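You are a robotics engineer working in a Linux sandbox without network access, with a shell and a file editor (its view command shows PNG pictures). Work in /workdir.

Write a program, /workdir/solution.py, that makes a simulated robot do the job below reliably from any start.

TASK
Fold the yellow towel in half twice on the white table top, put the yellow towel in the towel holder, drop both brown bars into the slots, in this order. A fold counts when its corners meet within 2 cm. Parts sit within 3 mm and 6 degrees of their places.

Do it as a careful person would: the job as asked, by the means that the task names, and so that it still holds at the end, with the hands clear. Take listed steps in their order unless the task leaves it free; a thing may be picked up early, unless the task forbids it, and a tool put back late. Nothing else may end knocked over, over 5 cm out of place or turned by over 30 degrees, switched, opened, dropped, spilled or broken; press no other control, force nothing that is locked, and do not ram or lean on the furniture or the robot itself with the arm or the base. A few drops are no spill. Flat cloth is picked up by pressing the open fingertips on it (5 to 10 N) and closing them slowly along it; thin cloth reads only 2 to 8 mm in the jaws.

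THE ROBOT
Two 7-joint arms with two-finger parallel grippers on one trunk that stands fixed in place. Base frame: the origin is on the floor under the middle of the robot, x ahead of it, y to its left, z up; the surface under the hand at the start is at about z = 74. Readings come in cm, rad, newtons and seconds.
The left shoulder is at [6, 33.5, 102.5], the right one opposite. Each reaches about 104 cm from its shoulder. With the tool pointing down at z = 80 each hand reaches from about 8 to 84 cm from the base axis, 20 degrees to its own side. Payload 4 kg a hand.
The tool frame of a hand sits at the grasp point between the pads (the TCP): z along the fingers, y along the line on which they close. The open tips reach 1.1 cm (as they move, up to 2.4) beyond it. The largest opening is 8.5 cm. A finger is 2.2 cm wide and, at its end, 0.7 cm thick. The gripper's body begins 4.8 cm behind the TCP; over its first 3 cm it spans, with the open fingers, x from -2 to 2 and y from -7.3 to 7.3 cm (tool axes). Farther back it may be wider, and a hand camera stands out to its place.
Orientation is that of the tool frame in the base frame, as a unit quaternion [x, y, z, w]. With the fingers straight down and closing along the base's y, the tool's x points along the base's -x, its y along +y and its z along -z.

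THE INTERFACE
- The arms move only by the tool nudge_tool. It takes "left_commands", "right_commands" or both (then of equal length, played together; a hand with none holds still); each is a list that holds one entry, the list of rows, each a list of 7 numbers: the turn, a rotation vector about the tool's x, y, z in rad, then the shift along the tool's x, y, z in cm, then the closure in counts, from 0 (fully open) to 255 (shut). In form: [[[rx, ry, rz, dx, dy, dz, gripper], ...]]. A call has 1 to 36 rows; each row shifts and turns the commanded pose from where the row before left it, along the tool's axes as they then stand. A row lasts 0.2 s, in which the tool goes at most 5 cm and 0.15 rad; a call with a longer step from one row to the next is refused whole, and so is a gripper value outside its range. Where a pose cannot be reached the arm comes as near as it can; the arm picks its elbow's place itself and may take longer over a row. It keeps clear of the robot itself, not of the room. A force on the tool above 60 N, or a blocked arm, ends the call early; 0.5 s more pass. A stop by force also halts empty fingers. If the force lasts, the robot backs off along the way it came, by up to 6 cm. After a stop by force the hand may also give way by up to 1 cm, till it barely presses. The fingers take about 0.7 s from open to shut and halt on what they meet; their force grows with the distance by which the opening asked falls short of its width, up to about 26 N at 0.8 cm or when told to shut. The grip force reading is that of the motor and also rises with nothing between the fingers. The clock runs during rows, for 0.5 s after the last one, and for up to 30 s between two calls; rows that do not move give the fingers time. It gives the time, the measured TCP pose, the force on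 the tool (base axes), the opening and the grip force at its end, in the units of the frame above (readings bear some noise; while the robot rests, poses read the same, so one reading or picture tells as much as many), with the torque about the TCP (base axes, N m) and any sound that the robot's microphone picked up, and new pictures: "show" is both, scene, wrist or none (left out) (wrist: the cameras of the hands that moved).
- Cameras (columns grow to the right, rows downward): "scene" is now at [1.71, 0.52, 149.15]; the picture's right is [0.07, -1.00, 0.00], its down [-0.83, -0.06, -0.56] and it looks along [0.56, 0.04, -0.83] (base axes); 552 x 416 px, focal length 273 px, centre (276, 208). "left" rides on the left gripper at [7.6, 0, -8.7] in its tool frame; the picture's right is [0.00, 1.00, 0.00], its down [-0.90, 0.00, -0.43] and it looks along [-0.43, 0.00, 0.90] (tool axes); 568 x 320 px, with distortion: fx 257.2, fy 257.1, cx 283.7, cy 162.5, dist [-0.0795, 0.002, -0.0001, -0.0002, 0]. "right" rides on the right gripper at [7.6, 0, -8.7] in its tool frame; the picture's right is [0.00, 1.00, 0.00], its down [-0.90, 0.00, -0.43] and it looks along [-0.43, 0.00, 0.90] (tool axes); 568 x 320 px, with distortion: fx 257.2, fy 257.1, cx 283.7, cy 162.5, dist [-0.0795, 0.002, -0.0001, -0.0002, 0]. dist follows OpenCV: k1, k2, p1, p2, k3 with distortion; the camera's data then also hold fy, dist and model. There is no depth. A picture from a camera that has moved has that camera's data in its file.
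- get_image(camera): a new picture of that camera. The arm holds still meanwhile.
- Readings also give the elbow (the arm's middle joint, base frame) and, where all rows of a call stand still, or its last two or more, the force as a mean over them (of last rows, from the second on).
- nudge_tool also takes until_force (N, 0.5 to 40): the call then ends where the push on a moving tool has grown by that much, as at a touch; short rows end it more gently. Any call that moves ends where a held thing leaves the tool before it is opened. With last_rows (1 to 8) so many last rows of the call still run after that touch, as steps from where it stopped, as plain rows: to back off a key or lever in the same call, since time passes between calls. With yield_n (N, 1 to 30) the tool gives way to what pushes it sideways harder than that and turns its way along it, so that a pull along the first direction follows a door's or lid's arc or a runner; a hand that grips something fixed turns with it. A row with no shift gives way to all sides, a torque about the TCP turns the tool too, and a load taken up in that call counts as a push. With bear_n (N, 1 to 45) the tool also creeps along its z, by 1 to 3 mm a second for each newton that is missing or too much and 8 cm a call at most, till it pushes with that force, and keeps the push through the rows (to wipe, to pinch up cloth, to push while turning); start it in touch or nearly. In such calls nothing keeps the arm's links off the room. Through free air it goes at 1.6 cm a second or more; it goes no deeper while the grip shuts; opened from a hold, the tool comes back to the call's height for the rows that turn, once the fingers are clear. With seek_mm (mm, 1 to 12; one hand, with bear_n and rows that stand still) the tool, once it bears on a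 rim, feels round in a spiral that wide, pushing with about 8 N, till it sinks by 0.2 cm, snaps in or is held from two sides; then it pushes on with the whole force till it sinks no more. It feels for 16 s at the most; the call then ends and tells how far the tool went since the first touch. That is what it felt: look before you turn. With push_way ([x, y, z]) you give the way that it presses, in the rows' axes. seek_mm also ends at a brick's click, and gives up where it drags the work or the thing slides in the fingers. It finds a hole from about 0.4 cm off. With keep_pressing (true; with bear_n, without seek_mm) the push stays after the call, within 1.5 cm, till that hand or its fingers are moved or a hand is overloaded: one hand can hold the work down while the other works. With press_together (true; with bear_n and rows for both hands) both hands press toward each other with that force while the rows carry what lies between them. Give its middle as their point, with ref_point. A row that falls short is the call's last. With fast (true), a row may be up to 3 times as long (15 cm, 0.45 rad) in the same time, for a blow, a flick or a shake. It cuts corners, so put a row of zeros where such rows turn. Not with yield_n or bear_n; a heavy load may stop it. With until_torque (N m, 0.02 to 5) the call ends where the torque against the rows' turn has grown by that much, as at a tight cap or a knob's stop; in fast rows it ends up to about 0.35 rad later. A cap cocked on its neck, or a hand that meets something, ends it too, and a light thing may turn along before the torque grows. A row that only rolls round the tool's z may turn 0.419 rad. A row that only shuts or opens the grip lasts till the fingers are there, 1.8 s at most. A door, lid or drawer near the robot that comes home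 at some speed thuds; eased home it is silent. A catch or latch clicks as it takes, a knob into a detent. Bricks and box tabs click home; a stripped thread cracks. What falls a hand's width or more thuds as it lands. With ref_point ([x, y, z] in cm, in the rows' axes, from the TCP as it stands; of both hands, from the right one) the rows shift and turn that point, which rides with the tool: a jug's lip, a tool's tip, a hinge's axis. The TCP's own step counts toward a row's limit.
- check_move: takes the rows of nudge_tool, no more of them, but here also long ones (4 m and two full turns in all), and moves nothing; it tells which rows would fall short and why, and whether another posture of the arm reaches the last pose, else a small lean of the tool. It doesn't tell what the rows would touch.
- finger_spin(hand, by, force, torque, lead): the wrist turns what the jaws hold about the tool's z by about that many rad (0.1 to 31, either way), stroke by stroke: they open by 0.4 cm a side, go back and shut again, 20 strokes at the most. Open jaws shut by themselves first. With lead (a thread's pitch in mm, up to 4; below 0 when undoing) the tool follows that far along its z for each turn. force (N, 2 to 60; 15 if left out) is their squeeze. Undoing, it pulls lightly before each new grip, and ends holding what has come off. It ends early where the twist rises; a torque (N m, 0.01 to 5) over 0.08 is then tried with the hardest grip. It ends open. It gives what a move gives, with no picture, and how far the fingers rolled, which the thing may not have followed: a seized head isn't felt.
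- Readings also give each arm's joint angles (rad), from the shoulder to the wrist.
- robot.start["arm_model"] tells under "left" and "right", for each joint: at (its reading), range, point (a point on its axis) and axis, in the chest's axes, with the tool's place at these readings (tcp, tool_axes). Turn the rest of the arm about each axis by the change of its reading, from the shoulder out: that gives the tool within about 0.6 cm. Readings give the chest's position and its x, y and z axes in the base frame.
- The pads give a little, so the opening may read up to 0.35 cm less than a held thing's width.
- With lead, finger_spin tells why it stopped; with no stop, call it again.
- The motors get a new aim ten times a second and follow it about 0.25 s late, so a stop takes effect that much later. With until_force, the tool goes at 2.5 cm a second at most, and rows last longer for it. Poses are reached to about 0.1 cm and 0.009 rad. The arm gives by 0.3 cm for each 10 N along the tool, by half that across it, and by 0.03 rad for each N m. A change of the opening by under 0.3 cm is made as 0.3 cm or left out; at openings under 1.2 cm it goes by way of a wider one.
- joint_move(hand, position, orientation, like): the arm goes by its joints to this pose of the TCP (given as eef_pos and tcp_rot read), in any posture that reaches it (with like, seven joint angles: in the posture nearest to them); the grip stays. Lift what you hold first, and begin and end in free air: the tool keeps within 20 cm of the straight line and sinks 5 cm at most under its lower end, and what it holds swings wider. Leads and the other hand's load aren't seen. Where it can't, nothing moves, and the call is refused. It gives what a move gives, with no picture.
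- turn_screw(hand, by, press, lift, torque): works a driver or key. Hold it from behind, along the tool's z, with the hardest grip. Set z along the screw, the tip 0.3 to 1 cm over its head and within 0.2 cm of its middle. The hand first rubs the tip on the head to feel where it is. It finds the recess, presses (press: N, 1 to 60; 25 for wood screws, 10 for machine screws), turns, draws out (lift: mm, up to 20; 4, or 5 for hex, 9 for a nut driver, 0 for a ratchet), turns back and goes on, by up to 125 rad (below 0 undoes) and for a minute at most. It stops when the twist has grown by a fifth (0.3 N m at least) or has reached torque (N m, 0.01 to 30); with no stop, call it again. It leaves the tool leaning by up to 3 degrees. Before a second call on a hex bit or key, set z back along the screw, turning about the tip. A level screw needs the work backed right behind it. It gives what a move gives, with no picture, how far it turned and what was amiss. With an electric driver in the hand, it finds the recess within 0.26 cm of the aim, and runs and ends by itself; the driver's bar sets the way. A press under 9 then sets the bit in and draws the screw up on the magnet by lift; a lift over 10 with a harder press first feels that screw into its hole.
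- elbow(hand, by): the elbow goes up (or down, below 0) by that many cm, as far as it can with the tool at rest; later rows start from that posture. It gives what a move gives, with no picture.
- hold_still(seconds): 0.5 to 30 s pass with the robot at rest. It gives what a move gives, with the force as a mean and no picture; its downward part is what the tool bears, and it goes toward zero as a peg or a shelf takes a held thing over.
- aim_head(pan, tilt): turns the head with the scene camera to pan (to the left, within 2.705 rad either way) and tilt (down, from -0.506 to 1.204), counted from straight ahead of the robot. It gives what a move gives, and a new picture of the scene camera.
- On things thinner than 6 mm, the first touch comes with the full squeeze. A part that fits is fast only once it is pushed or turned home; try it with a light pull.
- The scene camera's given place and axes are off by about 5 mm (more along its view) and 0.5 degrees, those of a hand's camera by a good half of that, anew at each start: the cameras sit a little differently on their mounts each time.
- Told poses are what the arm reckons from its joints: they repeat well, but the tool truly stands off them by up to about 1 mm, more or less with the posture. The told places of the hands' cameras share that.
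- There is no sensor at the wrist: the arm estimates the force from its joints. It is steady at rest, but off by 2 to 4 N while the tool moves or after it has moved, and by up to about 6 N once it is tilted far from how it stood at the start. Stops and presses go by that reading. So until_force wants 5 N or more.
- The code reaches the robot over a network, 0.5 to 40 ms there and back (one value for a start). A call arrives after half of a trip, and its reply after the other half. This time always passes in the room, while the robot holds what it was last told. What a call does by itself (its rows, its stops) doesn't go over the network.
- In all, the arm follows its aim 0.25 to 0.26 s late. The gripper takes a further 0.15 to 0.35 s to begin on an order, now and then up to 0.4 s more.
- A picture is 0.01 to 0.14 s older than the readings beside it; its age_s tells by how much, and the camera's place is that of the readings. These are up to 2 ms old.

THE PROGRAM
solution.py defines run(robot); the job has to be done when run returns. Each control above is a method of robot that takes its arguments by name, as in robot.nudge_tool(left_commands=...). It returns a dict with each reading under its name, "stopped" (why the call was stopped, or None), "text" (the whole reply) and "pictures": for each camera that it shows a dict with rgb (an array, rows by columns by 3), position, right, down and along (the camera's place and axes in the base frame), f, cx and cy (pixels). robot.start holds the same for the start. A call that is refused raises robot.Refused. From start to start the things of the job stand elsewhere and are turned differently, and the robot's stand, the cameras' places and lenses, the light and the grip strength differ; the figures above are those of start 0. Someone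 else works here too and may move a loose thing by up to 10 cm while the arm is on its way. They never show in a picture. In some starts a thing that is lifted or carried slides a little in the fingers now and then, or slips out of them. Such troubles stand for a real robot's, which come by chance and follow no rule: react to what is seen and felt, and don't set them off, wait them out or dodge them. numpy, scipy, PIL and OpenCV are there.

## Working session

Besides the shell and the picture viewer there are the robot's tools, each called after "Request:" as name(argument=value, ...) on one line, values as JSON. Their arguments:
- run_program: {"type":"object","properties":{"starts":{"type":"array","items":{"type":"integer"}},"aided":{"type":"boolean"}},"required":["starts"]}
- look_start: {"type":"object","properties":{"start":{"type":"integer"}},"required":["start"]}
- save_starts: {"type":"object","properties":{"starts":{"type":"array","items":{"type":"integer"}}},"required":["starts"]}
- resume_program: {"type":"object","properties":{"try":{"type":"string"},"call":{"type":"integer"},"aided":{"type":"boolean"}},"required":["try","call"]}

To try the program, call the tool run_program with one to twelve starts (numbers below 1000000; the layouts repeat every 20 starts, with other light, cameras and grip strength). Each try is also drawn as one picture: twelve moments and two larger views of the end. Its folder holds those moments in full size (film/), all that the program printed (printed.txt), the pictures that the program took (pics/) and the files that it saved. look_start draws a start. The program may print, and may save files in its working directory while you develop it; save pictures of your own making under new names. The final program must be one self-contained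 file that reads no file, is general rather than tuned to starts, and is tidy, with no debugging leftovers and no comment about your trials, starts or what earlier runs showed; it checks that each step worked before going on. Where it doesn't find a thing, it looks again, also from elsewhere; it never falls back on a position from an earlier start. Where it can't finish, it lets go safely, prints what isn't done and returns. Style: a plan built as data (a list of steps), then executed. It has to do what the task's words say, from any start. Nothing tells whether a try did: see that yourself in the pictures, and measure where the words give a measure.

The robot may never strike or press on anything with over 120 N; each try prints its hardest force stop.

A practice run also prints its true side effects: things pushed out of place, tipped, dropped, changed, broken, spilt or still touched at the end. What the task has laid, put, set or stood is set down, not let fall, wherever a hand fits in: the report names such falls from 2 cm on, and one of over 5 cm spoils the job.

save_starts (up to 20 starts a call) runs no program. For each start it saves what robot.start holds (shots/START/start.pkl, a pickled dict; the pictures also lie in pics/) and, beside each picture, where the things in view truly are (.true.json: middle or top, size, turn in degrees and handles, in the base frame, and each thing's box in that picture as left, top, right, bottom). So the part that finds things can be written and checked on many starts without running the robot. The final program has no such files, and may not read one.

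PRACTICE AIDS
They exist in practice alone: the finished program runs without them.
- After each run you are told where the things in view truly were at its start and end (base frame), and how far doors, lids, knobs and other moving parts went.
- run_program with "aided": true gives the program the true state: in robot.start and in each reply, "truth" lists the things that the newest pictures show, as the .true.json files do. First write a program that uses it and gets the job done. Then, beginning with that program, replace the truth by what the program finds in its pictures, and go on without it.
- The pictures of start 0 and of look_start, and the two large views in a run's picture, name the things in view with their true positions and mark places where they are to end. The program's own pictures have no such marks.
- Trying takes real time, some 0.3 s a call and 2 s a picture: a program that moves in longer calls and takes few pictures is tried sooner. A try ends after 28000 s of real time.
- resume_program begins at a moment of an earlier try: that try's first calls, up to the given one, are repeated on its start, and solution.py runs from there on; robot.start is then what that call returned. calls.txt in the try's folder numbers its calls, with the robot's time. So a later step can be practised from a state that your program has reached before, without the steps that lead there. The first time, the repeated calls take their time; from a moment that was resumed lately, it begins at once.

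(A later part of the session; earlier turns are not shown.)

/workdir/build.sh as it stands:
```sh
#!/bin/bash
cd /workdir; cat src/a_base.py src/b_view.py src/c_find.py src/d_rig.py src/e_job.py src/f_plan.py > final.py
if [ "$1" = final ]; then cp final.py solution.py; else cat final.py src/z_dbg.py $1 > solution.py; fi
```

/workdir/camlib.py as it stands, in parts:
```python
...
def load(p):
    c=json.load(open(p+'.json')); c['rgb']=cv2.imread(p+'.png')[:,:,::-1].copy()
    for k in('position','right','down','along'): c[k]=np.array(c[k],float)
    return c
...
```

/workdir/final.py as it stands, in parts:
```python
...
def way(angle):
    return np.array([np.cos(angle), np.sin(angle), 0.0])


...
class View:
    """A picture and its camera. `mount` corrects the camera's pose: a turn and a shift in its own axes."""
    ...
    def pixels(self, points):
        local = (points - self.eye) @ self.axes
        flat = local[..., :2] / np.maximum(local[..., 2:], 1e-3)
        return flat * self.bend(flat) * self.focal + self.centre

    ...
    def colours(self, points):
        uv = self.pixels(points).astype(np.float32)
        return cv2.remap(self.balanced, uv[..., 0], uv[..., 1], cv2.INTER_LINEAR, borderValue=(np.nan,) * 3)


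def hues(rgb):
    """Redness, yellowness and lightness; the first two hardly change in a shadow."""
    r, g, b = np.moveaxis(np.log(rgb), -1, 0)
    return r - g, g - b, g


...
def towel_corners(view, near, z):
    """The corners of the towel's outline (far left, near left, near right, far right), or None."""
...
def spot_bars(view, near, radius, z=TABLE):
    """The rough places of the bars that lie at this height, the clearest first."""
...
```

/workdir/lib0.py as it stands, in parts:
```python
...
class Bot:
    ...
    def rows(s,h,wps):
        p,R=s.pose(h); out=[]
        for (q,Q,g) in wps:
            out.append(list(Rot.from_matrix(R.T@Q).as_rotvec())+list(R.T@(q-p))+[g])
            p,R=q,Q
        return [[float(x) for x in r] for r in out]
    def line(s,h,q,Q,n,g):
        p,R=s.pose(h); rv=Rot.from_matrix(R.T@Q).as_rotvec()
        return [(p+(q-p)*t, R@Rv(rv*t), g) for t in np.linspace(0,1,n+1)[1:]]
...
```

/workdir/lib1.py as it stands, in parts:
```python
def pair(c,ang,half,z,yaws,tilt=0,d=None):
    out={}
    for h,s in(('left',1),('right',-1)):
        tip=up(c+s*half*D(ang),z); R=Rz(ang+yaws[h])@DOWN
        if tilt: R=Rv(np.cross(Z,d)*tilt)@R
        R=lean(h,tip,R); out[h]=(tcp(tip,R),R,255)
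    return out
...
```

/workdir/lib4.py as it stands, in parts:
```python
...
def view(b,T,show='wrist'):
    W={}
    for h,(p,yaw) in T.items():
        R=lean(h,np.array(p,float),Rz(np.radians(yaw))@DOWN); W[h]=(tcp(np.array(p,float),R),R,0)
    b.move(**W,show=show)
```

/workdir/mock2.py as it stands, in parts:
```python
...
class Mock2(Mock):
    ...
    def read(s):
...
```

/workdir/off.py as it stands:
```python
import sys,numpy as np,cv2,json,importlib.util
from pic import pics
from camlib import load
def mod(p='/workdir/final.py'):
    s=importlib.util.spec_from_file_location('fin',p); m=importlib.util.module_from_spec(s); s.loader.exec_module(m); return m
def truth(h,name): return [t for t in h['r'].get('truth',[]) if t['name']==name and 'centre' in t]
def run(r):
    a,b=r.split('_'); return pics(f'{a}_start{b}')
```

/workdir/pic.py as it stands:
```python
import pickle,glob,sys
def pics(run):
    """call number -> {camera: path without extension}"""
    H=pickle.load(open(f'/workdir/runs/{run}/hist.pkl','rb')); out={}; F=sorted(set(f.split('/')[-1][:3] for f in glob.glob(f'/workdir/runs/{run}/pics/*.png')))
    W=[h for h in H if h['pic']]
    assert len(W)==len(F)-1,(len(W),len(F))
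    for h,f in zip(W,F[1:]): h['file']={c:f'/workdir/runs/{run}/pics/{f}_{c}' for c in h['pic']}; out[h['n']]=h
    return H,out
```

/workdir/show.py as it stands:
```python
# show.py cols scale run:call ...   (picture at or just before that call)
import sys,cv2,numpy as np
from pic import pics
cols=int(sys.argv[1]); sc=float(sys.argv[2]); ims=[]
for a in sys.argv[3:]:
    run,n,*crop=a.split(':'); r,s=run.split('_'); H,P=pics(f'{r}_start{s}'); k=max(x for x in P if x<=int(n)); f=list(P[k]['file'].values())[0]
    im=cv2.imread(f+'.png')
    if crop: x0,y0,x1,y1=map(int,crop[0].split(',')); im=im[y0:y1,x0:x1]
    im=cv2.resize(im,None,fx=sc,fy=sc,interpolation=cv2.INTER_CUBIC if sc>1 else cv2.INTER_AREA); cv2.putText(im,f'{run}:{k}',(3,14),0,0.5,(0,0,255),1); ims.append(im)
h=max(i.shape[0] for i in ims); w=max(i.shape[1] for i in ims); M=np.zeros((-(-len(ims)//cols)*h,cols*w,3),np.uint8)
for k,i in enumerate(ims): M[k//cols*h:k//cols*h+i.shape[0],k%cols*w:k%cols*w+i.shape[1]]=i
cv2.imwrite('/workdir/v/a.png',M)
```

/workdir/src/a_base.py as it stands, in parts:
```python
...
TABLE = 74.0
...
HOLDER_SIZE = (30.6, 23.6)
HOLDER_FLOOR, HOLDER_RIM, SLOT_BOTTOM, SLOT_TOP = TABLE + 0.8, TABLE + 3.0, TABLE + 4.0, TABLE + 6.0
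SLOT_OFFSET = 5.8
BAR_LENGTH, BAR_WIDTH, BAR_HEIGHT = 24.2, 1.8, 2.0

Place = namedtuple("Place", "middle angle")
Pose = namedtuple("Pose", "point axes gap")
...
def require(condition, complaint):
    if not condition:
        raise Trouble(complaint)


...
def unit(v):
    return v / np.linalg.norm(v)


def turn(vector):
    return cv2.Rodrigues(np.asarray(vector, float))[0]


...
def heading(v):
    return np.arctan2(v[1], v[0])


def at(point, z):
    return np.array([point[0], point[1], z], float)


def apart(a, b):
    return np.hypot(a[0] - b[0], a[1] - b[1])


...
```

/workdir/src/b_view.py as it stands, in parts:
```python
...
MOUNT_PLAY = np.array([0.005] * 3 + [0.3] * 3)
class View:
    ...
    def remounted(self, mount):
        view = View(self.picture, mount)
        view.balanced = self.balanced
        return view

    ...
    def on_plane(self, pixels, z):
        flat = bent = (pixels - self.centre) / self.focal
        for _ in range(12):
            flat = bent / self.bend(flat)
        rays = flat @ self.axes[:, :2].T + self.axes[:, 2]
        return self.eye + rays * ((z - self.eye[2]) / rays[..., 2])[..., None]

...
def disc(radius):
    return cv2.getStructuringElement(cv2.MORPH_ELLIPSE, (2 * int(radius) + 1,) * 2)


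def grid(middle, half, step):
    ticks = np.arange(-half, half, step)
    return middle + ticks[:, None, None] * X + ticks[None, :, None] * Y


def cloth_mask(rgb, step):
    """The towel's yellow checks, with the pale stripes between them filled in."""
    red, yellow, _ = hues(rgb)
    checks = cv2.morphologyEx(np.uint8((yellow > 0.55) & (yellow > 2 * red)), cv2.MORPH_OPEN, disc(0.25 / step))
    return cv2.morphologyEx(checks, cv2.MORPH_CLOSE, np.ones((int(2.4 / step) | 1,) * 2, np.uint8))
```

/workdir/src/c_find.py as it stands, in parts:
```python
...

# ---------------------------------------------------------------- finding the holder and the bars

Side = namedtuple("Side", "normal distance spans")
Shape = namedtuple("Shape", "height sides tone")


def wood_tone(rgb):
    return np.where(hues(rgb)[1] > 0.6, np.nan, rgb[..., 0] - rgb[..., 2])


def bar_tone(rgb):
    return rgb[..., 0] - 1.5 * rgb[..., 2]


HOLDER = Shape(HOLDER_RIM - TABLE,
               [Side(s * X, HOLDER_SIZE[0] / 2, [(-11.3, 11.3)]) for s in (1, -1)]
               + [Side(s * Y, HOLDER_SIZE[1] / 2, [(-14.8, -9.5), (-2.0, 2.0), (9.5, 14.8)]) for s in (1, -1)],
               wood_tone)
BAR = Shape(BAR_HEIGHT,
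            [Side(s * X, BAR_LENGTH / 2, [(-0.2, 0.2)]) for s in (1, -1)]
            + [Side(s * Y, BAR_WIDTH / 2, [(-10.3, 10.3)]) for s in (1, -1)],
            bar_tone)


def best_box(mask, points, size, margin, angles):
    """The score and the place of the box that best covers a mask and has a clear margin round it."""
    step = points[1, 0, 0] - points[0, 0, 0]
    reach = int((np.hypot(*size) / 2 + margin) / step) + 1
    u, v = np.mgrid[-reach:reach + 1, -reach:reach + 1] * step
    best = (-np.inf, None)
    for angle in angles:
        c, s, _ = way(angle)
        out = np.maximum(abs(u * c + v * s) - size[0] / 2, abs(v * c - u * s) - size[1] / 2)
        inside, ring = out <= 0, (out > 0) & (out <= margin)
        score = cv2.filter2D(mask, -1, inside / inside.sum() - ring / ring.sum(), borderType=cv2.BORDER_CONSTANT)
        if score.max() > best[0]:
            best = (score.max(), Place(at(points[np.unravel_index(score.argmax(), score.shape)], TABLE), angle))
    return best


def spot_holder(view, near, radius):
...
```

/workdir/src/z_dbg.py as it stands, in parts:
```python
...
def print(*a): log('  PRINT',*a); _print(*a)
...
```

```bash
cd /workdir && cat > t7.py <<'E'
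from off import *
F=mod(); ims=[]
for s,n in ((14,142),(18,176),(7,198),(10,213),(17,156),(13,27)):
    H,P=run(f'014_{s}'); k=max(x for x in P if x<=n and 'scene' in P[x]['file']); h=P[k]; V=F.View(load(h['file']['scene']))
    hc=[t for g in P.values() for t in truth(g,'towel holder')][0]['centre']
    bench=np.array([hc[0]+np.clip(50-hc[0],-1.5,7),hc[1]-30.5,74])
    im=V.picture['rgb'][:,:,::-1].copy()
    for b in F.spot_bars(V,bench-F.Y*22,40):
        e=V.pixels(np.array([b.middle+F.way(b.angle)*12*q+F.Z for q in(1,-1)])).astype(int); cv2.line(im,tuple(e[0]),tuple(e[1]),(0,255,0),1)
    print(s,k,[t['centre'] for t in truth(h,'holder bar')]); ims.append(im)
cv2.imwrite('v/a.png',np.vstack([np.hstack(ims[:3]),np.hstack(ims[3:])]))
E
python3 t7.py
```

```text
14 142 [[54.9, 35.5, 79.0], [59.0, -37.7, 75.0]]
18 176 [[44.8, 40.5, 79.0], [46.5, -3.0, 75.0]]
7 198 [[60.3, 28.8, 79.0], [60.1, 28.8, 81.0]]
10 167 [[54.8, 25.5, 79.0], [46.1, -45.5, 75.0]]
17 156 [[49.8, 35.5, 79.0], [44.3, -38.2, 75.0]]
13 27 [[43.9, -32.1, 75.0], [52.3, -42.3, 75.0]]
```

View /workdir/v/a.png

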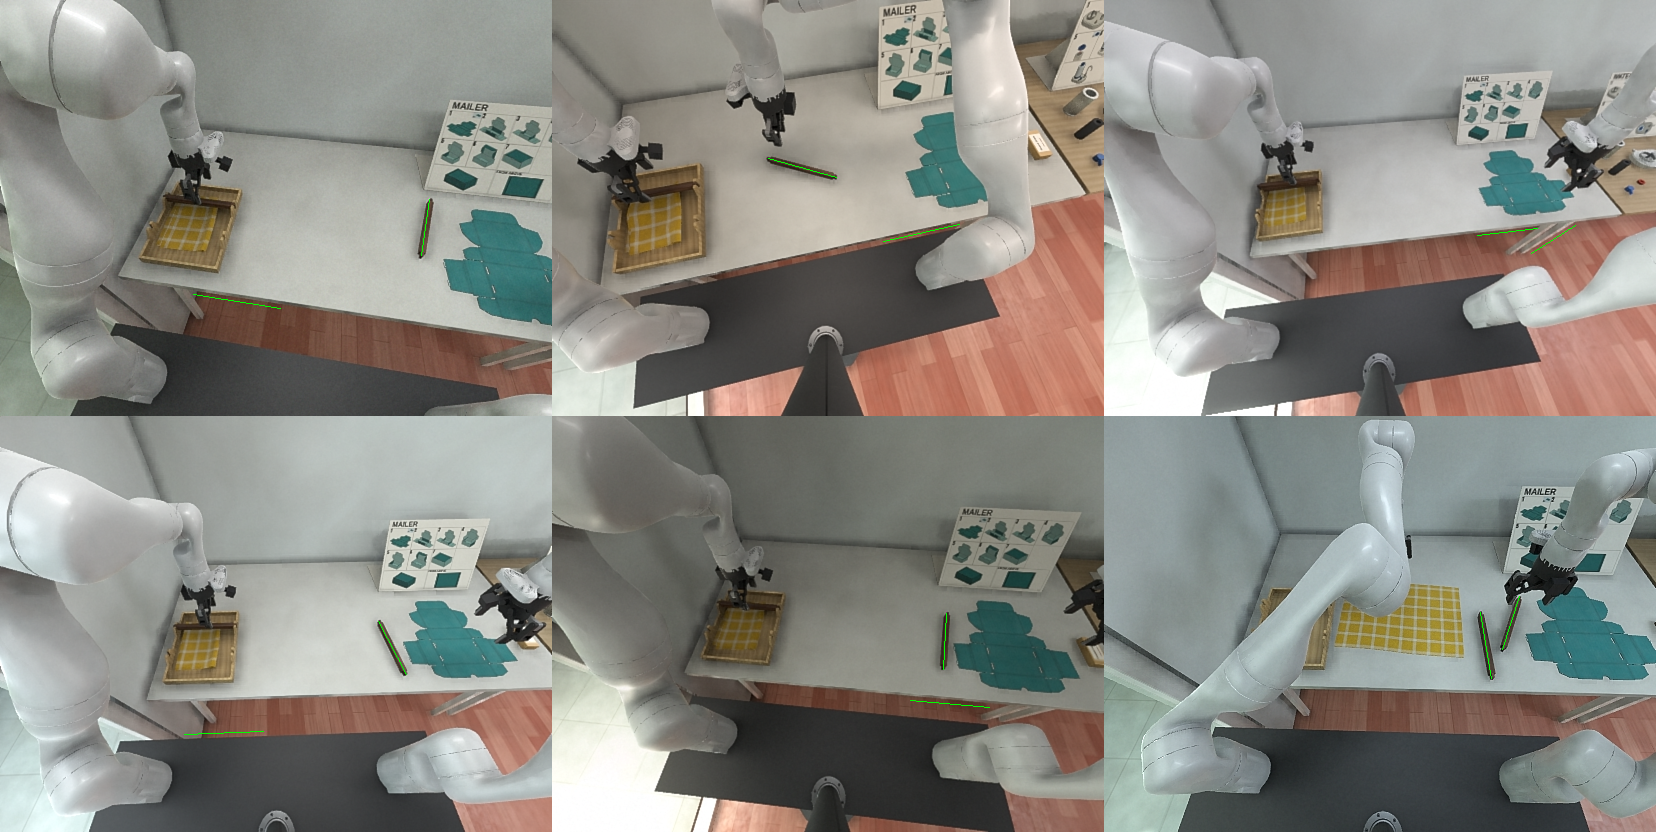

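```bash
cd /workdir && cat > t8.py <<'E'
from off import *
F=mod(); import pickle
cal=pickle.load(open('v/cal.pkl','rb')); E={}; ims=[]
for s in (2,3,5,7,10,14,16,17,18,19):
    H,P=run(f'014_{s}')
    for n,z in ((27,74.2),(46,74.3)):
        h=P[n]; V=F.View(load(h['file']['left']),cal[s][2]); t=truth(h,'yellow towel')[0]; c=F.towel_corners(V,np.array(t['centre']),z); o=np.array(t['own_corners'])
        if n==27: E.setdefault(n,[]).append((c-o)[:,:2].ravel())
        else: E.setdefault(n,[]).append(np.r_[(c[1]-o[0])[:2],(c[1]-o[3])[:2],(c[2]-o[1])[:2],(c[2]-o[2])[:2]])
        if s in(3,17):
            im=V.picture['rgb'][:,:,::-1].copy(); im=cv2.resize(im,None,fx=1.5,fy=1.5,interpolation=cv2.INTER_CUBIC)
            cv2.polylines(im,[np.int32((V.pixels(c+[0,0,z-74])+0.5)*1.5*16)],True,(255,0,0),1,cv2.LINE_AA,4)
            for p in V.pixels(o): cv2.circle(im,tuple(np.int32((p+0.5)*1.5)),2,(0,0,255),-1)
            ims.append(im)
for n in E: print(n); print(np.round(E[n],1)); print('mean',np.round(np.mean(E[n],0),2))
cv2.imwrite('v/a.png',np.vstack([np.hstack(ims[:2]),np.hstack(ims[2:])]))
E
python3 t8.py
```

```text
27
[[-0.2  0.2  0.6  0.2 -0.8 -0.3  0.2 -0.2]
 [-0.2 -0.   0.4  0.3  0.  -0.3  0.3 -0.1]
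 [-0.3  0.3  0.5 -0.9 -0.8 -0.7  0.3 -0.1]
 [-0.2  0.1  0.6  0.5 -0.3 -0.2  0.4 -0. ]
 [-0.3  0.   0.5  0.4 -1.1 -0.4  0.  -0.2]
 [-0.2  0.   0.6  0.2 -0.8 -0.3  0.1 -0.2]
 [-0.2  0.1  0.8  0.4 -0.5 -0.2  0.3 -0. ]
 [-0.2  0.1  0.1  0.3 -0.3 -0.4  0.1 -0.1]
 [-0.2  0.1  0.6  0.2 -0.4 -0.4  0.3 -0.1]
 [-0.2 -0.1  0.3  0.5  0.3 -0.3  0.3 -0. ]]
mean [-0.22  0.07  0.51  0.2  -0.46 -0.35  0.22 -0.11]
46
[[-0.2 -0.1 -0.4  0.3 -0.1  0.1 -1.5  0.1]
 [-0.1 -0.1 -0.5  0.3 -0.   0.1 -1.2  0.2]
 [-0.4 -0.2 -1.   0.6 -0.5 -0.4 -2.1  0.1]
 [-0.2 -0.1 -0.9  0.1 -0.2  0.3 -1.5  0.3]
 [-0.4 -0.2 -0.6  0.1 -0.4  0.2 -1.2 -0. ]
 [-0.2 -0.  -0.5  0.2 -0.3  0.1 -1.3 -0.1]
 [-0.   0.2 -0.5  0.3 -0.2  0.3 -0.9 -0. ]
 [-0.4  0.1 -0.6  0.3 -0.4  0.1 -1.4  0.1]
 [-0.3 -0.1 -0.5  0.1 -0.1  0.1 -1.1 -0.2]
 [-0.3 -0.   0.1  0.9 -0.2 -0.3 -1.3  0.2]]
mean [-0.25 -0.06 -0.52  0.31 -0.26  0.04 -1.35  0.05]
```

View /workdir/v/a.png

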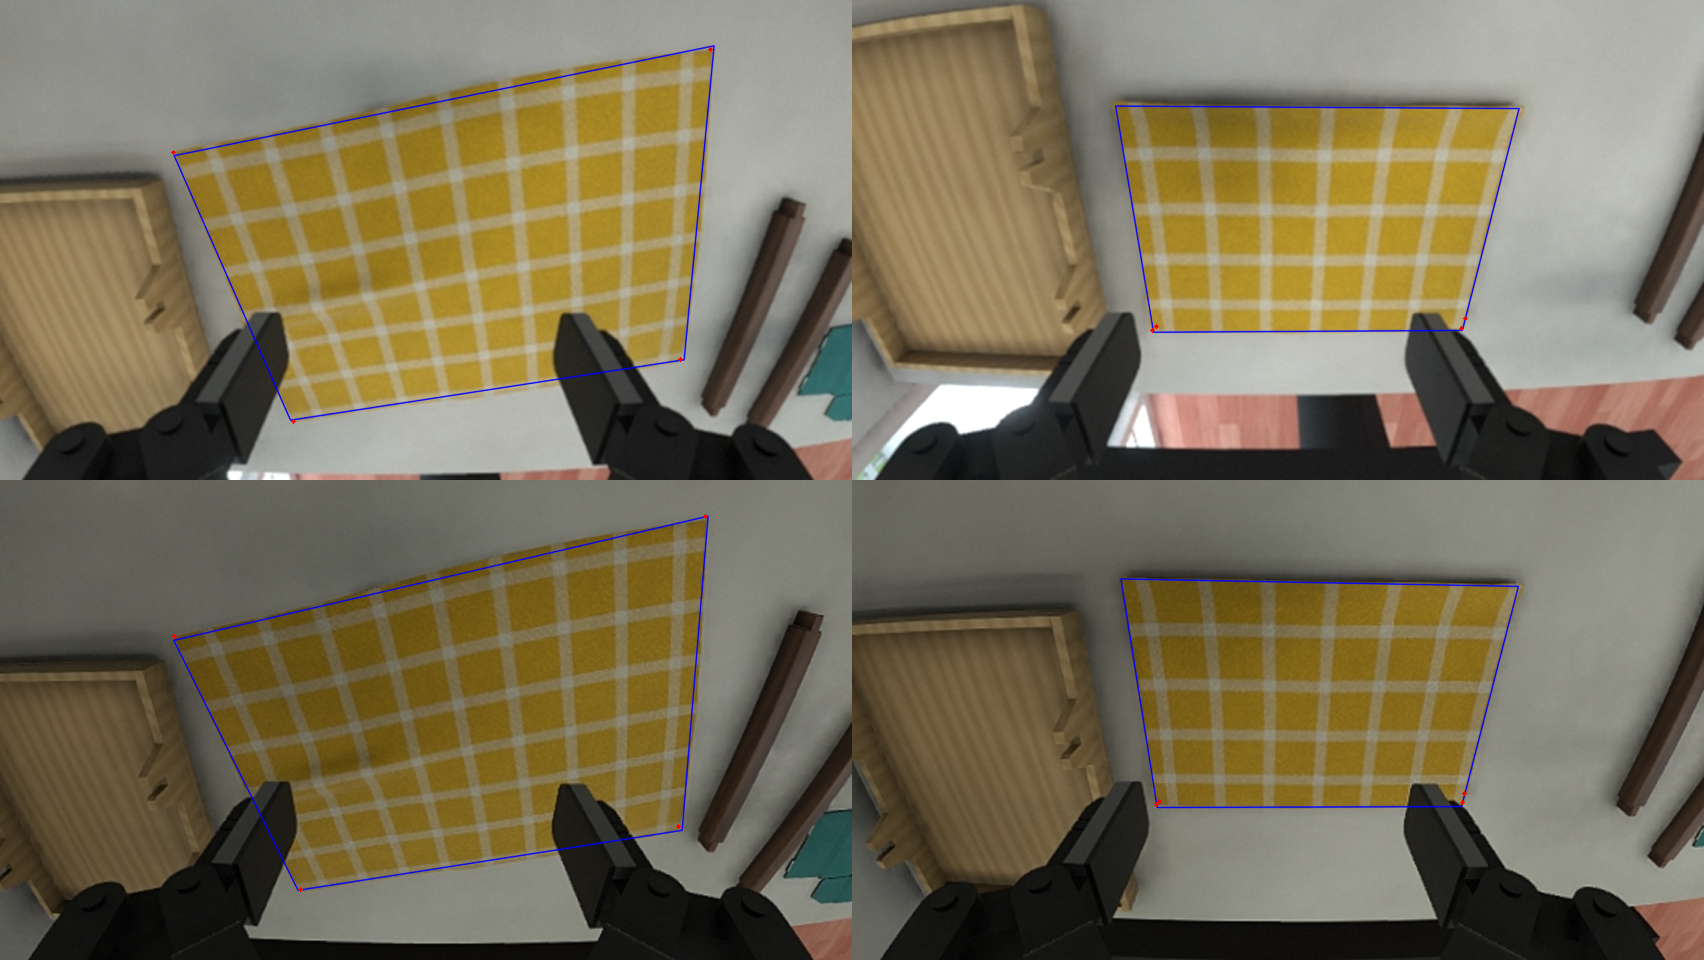

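```bash
cd /workdir && cat > t9.py <<'E'
from off import *
F=mod(); rows={'scene':[], 'hand':[], 'floor':[], 'seated':[]}
for s in (2,3,5,7,10,13,14,16,17,18,19):
    H,P=run(f'014_{s}')
    for h in P.values():
        if 'slots' not in h['tag']: continue
        cam=list(h['file'])[0]; V=F.View(load(h['file'][cam]))
        if cam=='scene':
            r,y,l=F.hues(V.balanced); m=(r>0.15)&(r>0.9*y); m[:230]=0
            if m.sum()>500: rows['floor'].append([np.percentile(r[m],10),np.median(r[m]),np.median(y[m]),np.median(l[m])])
        for t in truth(h,'holder bar'):
            a=np.radians(t['yaw']); p=np.array(t['centre'])+np.linspace(-9,9,30)[:,None,None]*F.way(a)+np.linspace(-1.5,1.5,15)[None,:,None]*F.way(a+1.57)*(1 if cam=='scene' else 0.2)
            r,y,l=F.hues(V.colours(p))
            if np.isnan(l).mean()>0.5: continue
            i=np.nan_to_num(l,nan=9).argmin(1); k=np.arange(30); v=[np.nanmedian(q[k,i]) for q in (r,y,l)]
            if v[2]<-0.5: rows['scene' if cam=='scene' else 'hand' if t['centre'][2]<76 else 'seated'].append(v)
for k,v in rows.items(): print(k,len(v)); print(np.round(np.percentile(v,[0,10,50,90,100],axis=0).T,2))
E
python3 t9.py 2>&1 | grep -v Warn
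```

```text
scene 95
[[ 0.19  0.24  0.26  0.38  0.43]
 [ 0.1   0.15  0.19  0.46  0.58]
 [-1.66 -1.53 -1.33 -0.97 -0.85]]
hand 73
[[ 0.21  0.24  0.25  0.28  0.3 ]
 [ 0.09  0.1   0.13  0.16  0.22]
 [-1.32 -1.19 -1.11 -0.93 -0.83]]
floor 56
[[ 0.23  0.26  0.29  0.33  0.33]
 [ 0.36  0.37  0.38  0.4   0.4 ]
 [ 0.08  0.11  0.12  0.14  0.15]
 [-0.69 -0.61 -0.51 -0.23 -0.18]]
seated 142
[[ 0.18  0.2   0.23  0.3   0.35]
 [ 0.05  0.08  0.11  0.19  0.41]
 [-1.7  -1.5  -1.4  -1.2  -1.01]]
```

```bash
cd /workdir && python3 - <<'E'
import re
s=open('src/a_base.py').read()
s=s.replace('SLOT_OFFSET = 5.8','SLOT_OFFSET = 6.0').replace('Place = namedtuple("Place", "middle angle")','Place = namedtuple("Place", "middle angle slope", defaults=[0.0])')
open('src/a_base.py','w').write(s)
s=open('src/c_find.py').read()
s=s[:s.index('# ---------------------------------------------------------------- finding the holder and the bars')]
s+='''# ---------------------------------------------------------------- finding the holder

Wall = namedtuple("Wall", "normal distance spans")

WALLS = ([Wall(s * X, HOLDER_SIZE[0] / 2, [(-11.3, 11.3)]) for s in (1, -1)]
         + [Wall(s * Y, HOLDER_SIZE[1] / 2, [(-14.8, -9.5), (-2.0, 2.0), (9.5, 14.8)]) for s in (1, -1)])


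def best_box(mask, points, size, margin, angles):
    """The score and the place of the box that best covers a mask and has a clear margin round it."""
    step = points[1, 0, 0] - points[0, 0, 0]
    reach = int((np.hypot(*size) / 2 + margin) / step) + 1
    u, v = np.mgrid[-reach:reach + 1, -reach:reach + 1] * step
    best = (-np.inf, None)
    for angle in angles:
        c, s, _ = way(angle)
        out = np.maximum(abs(u * c + v * s) - size[0] / 2, abs(v * c - u * s) - size[1] / 2)
        inside, ring = out <= 0, (out > 0) & (out <= margin)
        score = cv2.filter2D(mask, -1, inside / inside.sum() - ring / ring.sum(), borderType=cv2.BORDER_CONSTANT)
        if score.max() > best[0]:
            best = (score.max(), Place(at(points[np.unravel_index(score.argmax(), score.shape)], TABLE), angle))
    return best


def spot_holder(view, near, radius):
    """The holder's rough place, or None."""
    step = 0.5
    points = grid(at(near, HOLDER_RIM - 1), radius + 20, step)
    rgb = view.colours(points)
    red, yellow, _ = hues(rgb)
    wood = (yellow > 0.16) & (red > 0.04) & (red < yellow)
    mask = np.float32(np.select([np.isnan(red), cloth_mask(rgb, step) > 0], [0.4, 0.5], wood))
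    score, place = best_box(mask, points, HOLDER_SIZE, 2.0, np.radians(np.arange(-45, 46, 3)))
    return place if score > 0.3 else None


def wall_marks(view, place, reach):
    """Where wood gives way to table near the holder's outline: rows of (column, row, z, wall).

    Each stretch of the outline that is in view gives a mark, be it on a true edge or not.
    """
    across = np.arange(-reach - 0.3, reach + 0.3, 0.02)
    marks = []
    for index, wall in enumerate(WALLS):
        normal = turn(Z * place.angle) @ wall.normal
        foot = place.middle + normal * wall.distance
        level = foot if (view.eye - foot) @ normal > 0 else at(foot, HOLDER_RIM)
        along = np.concatenate([np.linspace(a, b, int((b - a) / 0.3)) for a, b in wall.spans])
        edge = level + np.outer(along, np.cross(Z, normal))
        rgb = view.colours(edge[:, None] + across[:, None] * normal)
        warmth = rgb[..., 0] - rgb[..., 2]
        drop = np.nan_to_num(-gaussian_filter1d(warmth, 5, axis=1, order=1)[:, 15:-15])
        clear = np.isfinite(warmth).all(1) & (hues(rgb)[1] < 0.6).all(1)
        pixels = view.pixels(edge + np.outer(across[15 + drop.argmax(1)], normal))[clear]
        marks.append(np.column_stack([pixels, np.tile([level[2], index], (len(pixels), 1))]))
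    return np.vstack(marks)


def fit_holder(views, guess, calibrate=False):
    """Slides and turns the holder till its outline lies on the edges in the views of one camera.

    With `calibrate` the camera's mount is fitted too. Returns the place (None if it does not fit) and the mount.
    """
    normals = np.array([wall.normal for wall in WALLS])
    distances = np.array([wall.distance for wall in WALLS])

    def unpack(p):
        return Place(at(p, TABLE), p[2]), (p[3:] if calibrate else views[0].mount)

    def gaps(p):
        place, mount = unpack(p)
        points = np.vstack([v.remounted(mount).on_plane(m[:, :2], m[:, 2]) for v, m in zip(views, marks)])
        return ((points - place.middle) @ turn(Z * place.angle) * normals[walls]).sum(1) - distances[walls]

    prior = fitted = np.r_[guess.middle[:2], guess.angle, np.zeros(6 if calibrate else 0)]
    play = np.r_[3, 3, 0.3, MOUNT_PLAY][:len(prior)]
    for reach in (1.4, 0.6, 0.6):
        place, mount = unpack(fitted)
        marks = [wall_marks(v.remounted(mount), place, reach) for v in views]
        walls = np.concatenate([m[:, 3] for m in marks]).astype(int)
        for loss, scale in (("soft_l1", reach / 4), ("cauchy", reach / 8)):
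            fitted = least_squares(lambda p: np.r_[gaps(p), 0.05 * (p - prior) / play], fitted,
                                   x_scale=play, loss=loss, f_scale=scale).x
    place, mount = unpack(fitted)
    agree = abs(gaps(fitted)) < 0.15
    sound = all(agree[pair].sum() >= max(20, 0.7 * pair.sum()) for pair in (walls < 2, walls >= 2))
    return (place if sound else None), mount


def measure_holder(view, was):
    """The holder's exact place at or near where it was, or None."""
    place, _ = fit_holder([view], was)
    if place is None and (guess := spot_holder(view, was.middle, 14)):
        place, _ = fit_holder([view], guess)
    return place


# ---------------------------------------------------------------- finding the bars

def bar_mask(rgb):
    red, yellow, light = hues(rgb)
    return (red > 0.1) & (red < 0.35) & (red > 0.9 * yellow) & (light < -0.55)


def spot_bars(view, near, radius):
    """The rough places of the bars that lie about at the height of `near`, the clearest first."""
    step = 0.4
    points = grid(near + Z * BAR_HEIGHT / 2, radius + 14, step)
    rgb = view.colours(points)
    red, yellow, _ = hues(rgb)
    floor = cv2.morphologyEx(np.uint8((red > 0.25) & (red > 1.5 * yellow)), cv2.MORPH_OPEN, disc(3 / step))
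    mask = np.float32(np.select([np.isnan(red), floor > 0], [0.3, 0.0], bar_mask(rgb)))
    places = []
    for _ in range(2):
        score, place = best_box(mask, points, (BAR_LENGTH - 0.7, BAR_WIDTH + 0.6), 1.6, np.radians(np.arange(-90, 90, 3)))
        if score < 0.4:
            break
        places.append(Place(at(place.middle, near[2]), place.angle))
        local = abs((points - place.middle) @ turn(Z * place.angle))
        mask[(local[..., 0] < BAR_LENGTH / 2 + 4) & (local[..., 1] < 2)] = 0
    return places


def bar_shadow(view, near):
    """The silhouette of the bar nearest to a point, cast on a level plane: its two ends, the one nearer to the
    camera first, and its width at that end."""
    step = 0.06
    guess = min(spot_bars(view, near, 12), key=lambda g: apart(g.middle, near), default=None)
    require(guess, "the bar is not where it was seen")
    middle, along = guess.middle + Z * BAR_HEIGHT / 2, way(guess.angle)
    points = grid(middle, 18, step)
    points = points[cv2.morphologyEx(np.uint8(bar_mask(view.colours(points))), cv2.MORPH_OPEN, disc(0.2 / step)) > 0]
    for band in (2.2, 1.7, 1.7):
        own = points[abs((points - middle) @ np.cross(Z, along)) < band]
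        require(len(own) * step ** 2 > 10, "the bar is hidden")
        middle, along = own.mean(0), np.linalg.eigh(np.cov(own.T))[1][:, -1]
    along *= np.sign((view.eye - middle) @ along)
    runs = (own - middle) @ along
    first, last = np.percentile(runs, [99.9, 0.1])
    return middle + np.outer([first, last], along), (abs(runs - first + 0.65) < 0.3).sum() * step ** 2 / 0.6


def measure_bar(above, beside, near):
    """A bar's place in space, from a view along it and one from its side, and whether it lies on its side."""
    (ends, tenon_width), (line, _) = bar_shadow(above, near), bar_shadow(beside, near)
    normal = np.cross(*(line - beside.eye))
    rays = ends - above.eye
    scales = (beside.eye - above.eye) @ normal / (rays @ normal)
    near_end, far_end = above.eye + rays * scales[:, None]
    along = unit(far_end - near_end)
    middle = (near_end + far_end) / 2 - Z * BAR_HEIGHT / 2
    return Place(middle, heading(along), np.arcsin(along[2])), tenon_width * scales[0] > 1.4
'''
open('src/c_find.py','w').write(s)
E
cat src/a_base.py src/b_view.py src/c_find.py > v/vis.py
cat > t10.py <<'E'
from off import *
F=mod('v/vis.py'); import pickle
cal=pickle.load(open('v/cal.pkl','rb')); bad=0; tot=0
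for s in (2,3,5,7,10,13,14,16,17,18,19):
    H,P=run(f'014_{s}'); last=None; out=[]
    for h in H:
        if h['r'].get('left_eef_pos') is not None: last=h['r']
        if 'file' not in h or 'slots' not in h['tag']: continue
        cam=list(h['file'])[0]; T=truth(h,'holder bar')
        if cam=='scene':
            V=F.View(load(h['file'][cam])); hc=cal[s][0]; G=F.spot_bars(V,np.array([50,hc[1]-45,74]),40); G=[g for g in G if g.middle[1]<hc[1]-13]
            T=[t for t in T if t['centre'][1]<hc[1]-14]
            for t in T:
                tot+=1
                if min([F.apart(g.middle,t['centre']) for g in G],default=9)>3: out.append(f"#{h['n']} MISS {t['centre']}")
            for g in G:
                if min([F.apart(g.middle,t['centre']) for t in T],default=9)>3: out.append(f"#{h['n']} FALSE {g.middle.round()}")
        if cam=='left' and 4<last['left_finger_gap']<4.5:
            V=F.View(load(h['file'][cam]),cal[s][2]); t=min(T,key=lambda t:F.apart(t['centre'],V.eye)); c=np.array(t['centre'])
            if c[2]>75.2: continue
            try: e,w=F.bar_shadow(V,c-F.Z)
            except F.Trouble as x: out.append(f"#{h['n']} {x}"); continue
            a=F.unit(e[1]-e[0]); ends=V.on_plane(V.pixels(e),76.0); d=(ends-c)@a
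            out.append(f"#{h['n']} ends {d[0]+12.1:.2f} {d[1]-12.1:.2f} w{w:.1f}/{t['tilt']}")
    print(s,'holder err',np.round(cal[s][0][1]-truth(P[14],'towel holder')[0]['centre'][1],2),' | '.join(out))
print(tot)
E
python3 t10.py
```

```text
2 holder err 0.0 
3 holder err 0.01 #108 ends -0.11 -0.20 w0.8/0 | #124 ends -0.02 -0.16 w0.9/0 | #141 ends -0.12 -0.95 w2.0/90 | #212 ends -0.08 -1.02 w2.0/90
5 holder err -0.1 #117 ends -0.16 -0.21 w0.9/0 | #172 ends -0.10 -0.26 w0.9/0
7 holder err 0.1 #111 ends -0.01 -0.16 w0.9/0 | #164 ends 0.01 -0.25 w0.9/0
10 holder err -0.05 #121 ends -0.13 -0.25 w0.9/0 | #136 ends -0.10 -0.19 w0.9/0 | #188 ends -0.06 -0.22 w0.9/0
13 holder err 0.12 #181 ends 0.04 -0.05 w0.9/0 | #234 ends 0.10 -0.05 w0.8/0
14 holder err 0.03 #111 ends 0.03 -0.17 w0.8/0
16 holder err 0.13 #108 ends 0.08 -0.06 w0.9/0 | #159 the bar is not where it was seen | #163 MISS [56.6, -37.9, 75.0] | #167 the bar is not where it was seen
17 holder err -0.02 #108 ends -0.15 -0.12 w0.9/0 | #125 ends -0.11 -0.22 w0.9/0 | #186 ends -0.09 -0.07 w0.9/0
18 holder err -0.03 #108 ends -0.04 -0.12 w0.8/0 | #124 ends 0.01 -0.18 w0.9/0 | #127 ends -0.08 -0.21 w0.9/0 | #181 the bar is not where it was seen | #185 FALSE [ 17. -34.  74.] | #189 the bar is not where it was seen | #193 MISS [46.5, -3.0, 75.0] | #193 FALSE [ 17. -34.  74.] | #193 FALSE [17. 13. 74.] | #197 the bar is not where it was seen
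19 holder err 0.03 #126 ends 0.07 -0.09 w0.8/0 | #181 ends -0.00 -0.11 w0.8/0
63
```

```bash
cd /workdir && cat > t11.py <<'E'
from off import *
F=mod('v/vis.py'); import pickle
from multiprocessing import Pool
cal=pickle.load(open('v/cal.pkl','rb'))
def one(s):
    rng=np.random.default_rng(s); H,P=run(f'014_{s}'); last=None; out=[]
    for h in H:
        if h['r'].get('left_eef_pos') is not None: last=h['r']
        if 'file' not in h or 'left' not in h['file']: continue
        T=truth(h,'towel holder')
        if not T: continue
        c=F.at(T[0]['centre'],74); p=last['left_eef_pos']
        kind='cal%d'%h['n'] if h['n']<=23 else 'stow' if h['tag'].startswith('put') and last['left_finger_gap']<1.5 and p[2]>90 else 'hover' if 1.5<last['left_finger_gap']<2.2 and F.apart(p,c)<10 else 'look' if last['left_finger_gap']>8 and F.apart(p,c)<8 and h['n']>80 else None
        if not kind: continue
        V=F.View(load(h['file']['left']),cal[s][2]); ang=np.radians((T[0]['yaw']+45)%90-45); off=cal[s][0]-F.at(truth(P[14],'towel holder')[0]['centre'],74)
        for d in (0.3,2,5,10):
            g=F.Place(c+d*F.way(rng.uniform(0,7)),ang+rng.normal()*0.012*d); r=F.measure_holder(V,g)
            out.append((kind,d,s,h['n'],None if r is None else np.r_[(r.middle-c-off)[:2],np.degrees(r.angle-ang)]))
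    return out
R=sum(Pool(6).map(one,list(cal)),[])
for kind in sorted({r[0] for r in R}):
    for d in (0.3,2,5,10):
        Q=[r for r in R if r[0]==kind and r[1]==d]; E=np.array([r[4] for r in Q if r[4] is not None]).reshape(-1,3); ok=abs(E[:,:2]).max(1)<0.4
        print(kind,d,len(Q),'none',len(Q)-len(E),'wrong',[(r[2],r[3],r[4].round(1).tolist()) for r in Q if r[4] is not None and abs(r[4][:2]).max()>=0.4][:4],(~ok).sum(),'mean',E[ok].mean(0).round(2),'sd',E[ok].std(0).round(2))
E
nproc; OMP_NUM_THREADS=1 python3 t11.py 2>&1 | grep -v -i warn
```

```text
2
cal11 0.3 12 none 4 wrong [] 0 mean [ 0.03  0.07 -0.08] sd [0.02 0.02 0.12]
cal11 2 12 none 3 wrong [] 0 mean [ 0.04  0.07 -0.11] sd [0.03 0.02 0.15]
cal11 5 12 none 4 wrong [] 0 mean [ 0.03  0.08 -0.08] sd [0.02 0.02 0.12]
cal11 10 12 none 4 wrong [] 0 mean [ 0.03  0.07 -0.08] sd [0.02 0.02 0.12]
cal14 0.3 12 none 0 wrong [] 0 mean [-0.01  0.01 -0.07] sd [0.01 0.01 0.11]
cal14 2 12 none 0 wrong [] 0 mean [-0.01  0.01 -0.07] sd [0.01 0.01 0.11]
cal14 5 12 none 0 wrong [] 0 mean [-0.01  0.01 -0.07] sd [0.01 0.01 0.11]
cal14 10 12 none 0 wrong [] 0 mean [-0.01  0.01 -0.07] sd [0.01 0.01 0.11]
cal17 0.3 12 none 3 wrong [] 0 mean [ 0.01  0.1  -0.1 ] sd [0.04 0.03 0.14]
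cal17 2 12 none 3 wrong [] 0 mean [ 0.01  0.11 -0.06] sd [0.03 0.04 0.13]
cal17 5 12 none 3 wrong [] 0 mean [ 0.01  0.1  -0.1 ] sd [0.04 0.03 0.13]
cal17 10 12 none 3 wrong [] 0 mean [ 0.01  0.1  -0.1 ] sd [0.04 0.03 0.14]
cal20 0.3 12 none 0 wrong [] 0 mean [ 0.01 -0.02 -0.05] sd [0.01 0.01 0.09]
cal20 2 12 none 0 wrong [] 0 mean [ 0.01 -0.02 -0.04] sd [0.01 0.01 0.09]
cal20 5 12 none 0 wrong [] 0 mean [ 0.01 -0.02 -0.05] sd [0.01 0.01 0.09]
cal20 10 12 none 0 wrong [] 0 mean [ 0.01 -0.02 -0.05] sd [0.01 0.01 0.09]
cal23 0.3 12 none 0 wrong [] 0 mean [-0.    0.08  0.  ] sd [0.   0.02 0.09]
cal23 2 12 none 0 wrong [] 0 mean [-0.    0.08 -0.  ] sd [0.   0.02 0.09]
cal23 5 12 none 0 wrong [] 0 mean [-0.    0.08 -0.  ] sd [0.   0.02 0.09]
cal23 10 12 none 0 wrong [] 0 mean [-0.    0.08 -0.  ] sd [0.   0.02 0.09]
cal8 0.3 12 none 0 wrong [] 0 mean [-0.   -0.02 -0.08] sd [0.   0.01 0.1 ]
cal8 2 12 none 0 wrong [] 0 mean [-0.   -0.02 -0.08] sd [0.   0.01 0.1 ]
cal8 5 12 none 0 wrong [] 0 mean [-0.   -0.02 -0.08] sd [0.   0.01 0.1 ]
cal8 10 12 none 0 wrong [] 0 mean [-0.   -0.02 -0.08] sd [0.   0.01 0.1 ]
hover 0.3 72 none 0 wrong [] 0 mean [-0.02 -0.01 -0.05] sd [0.04 0.03 0.22]
hover 2 72 none 34 wrong [(3, 164, [-11.2, -0.0, 0.0]), (3, 167, [-11.7, 0.1, -0.3]), (7, 180, [-11.1, -0.8, 0.4]), (7, 187, [-11.1, -0.7, 0.4])] 9 mean [-0.01 -0.01 -0.07] sd [0.04 0.03 0.25]
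hover 5 72 none 47 wrong [(3, 157, [-11.4, -0.0, 0.2]), (3, 161, [-11.3, -0.0, 0.1]), (3, 164, [-11.1, -0.0, 0.0]), (3, 167, [-11.7, 0.1, -0.4])] 15 mean [-0.01 -0.01 -0.07] sd [0.02 0.02 0.22]
hover 10 72 none 49 wrong [(3, 153, [-11.3, -0.0, 0.1]), (3, 157, [-11.4, -0.1, 0.2]), (3, 161, [-11.3, -0.0, 0.1]), (3, 164, [-11.1, -0.0, 0.0])] 18 mean [-0.01 -0.01 -0.07] sd [0.03 0.02 0.15]
look 0.3 24 none 0 wrong [] 0 mean [ 0.    0.02 -0.11] sd [0.03 0.02 0.18]
look 2 24 none 0 wrong [] 0 mean [ 0.    0.02 -0.12] sd [0.03 0.02 0.18]
look 5 24 none 0 wrong [] 0 mean [ 0.    0.02 -0.12] sd [0.03 0.02 0.18]
look 10 24 none 3 wrong [] 0 mean [ 0.    0.02 -0.11] sd [0.03 0.02 0.19]
stow 0.3 11 none 1 wrong [] 0 mean [-0.08 -0.07  0.04] sd [0.05 0.03 0.06]
stow 2 11 none 3 wrong [] 0 mean [-0.08 -0.07  0.06] sd [0.05 0.03 0.06]
stow 5 11 none 7 wrong [] 0 mean [-0.05 -0.08  0.04] sd [0.05 0.03 0.03]
stow 10 11 none 6 wrong [] 0 mean [-0.07 -0.05  0.07] sd [0.06 0.03 0.06]
```

```bash
cd /workdir && python3 show.py 3 1 014_10:76 014_14:76 014_7:76 014_17:76 014_16:76 014_18:76 014_10:85 014_14:85 014_16:85
```

```text
(no output)
```

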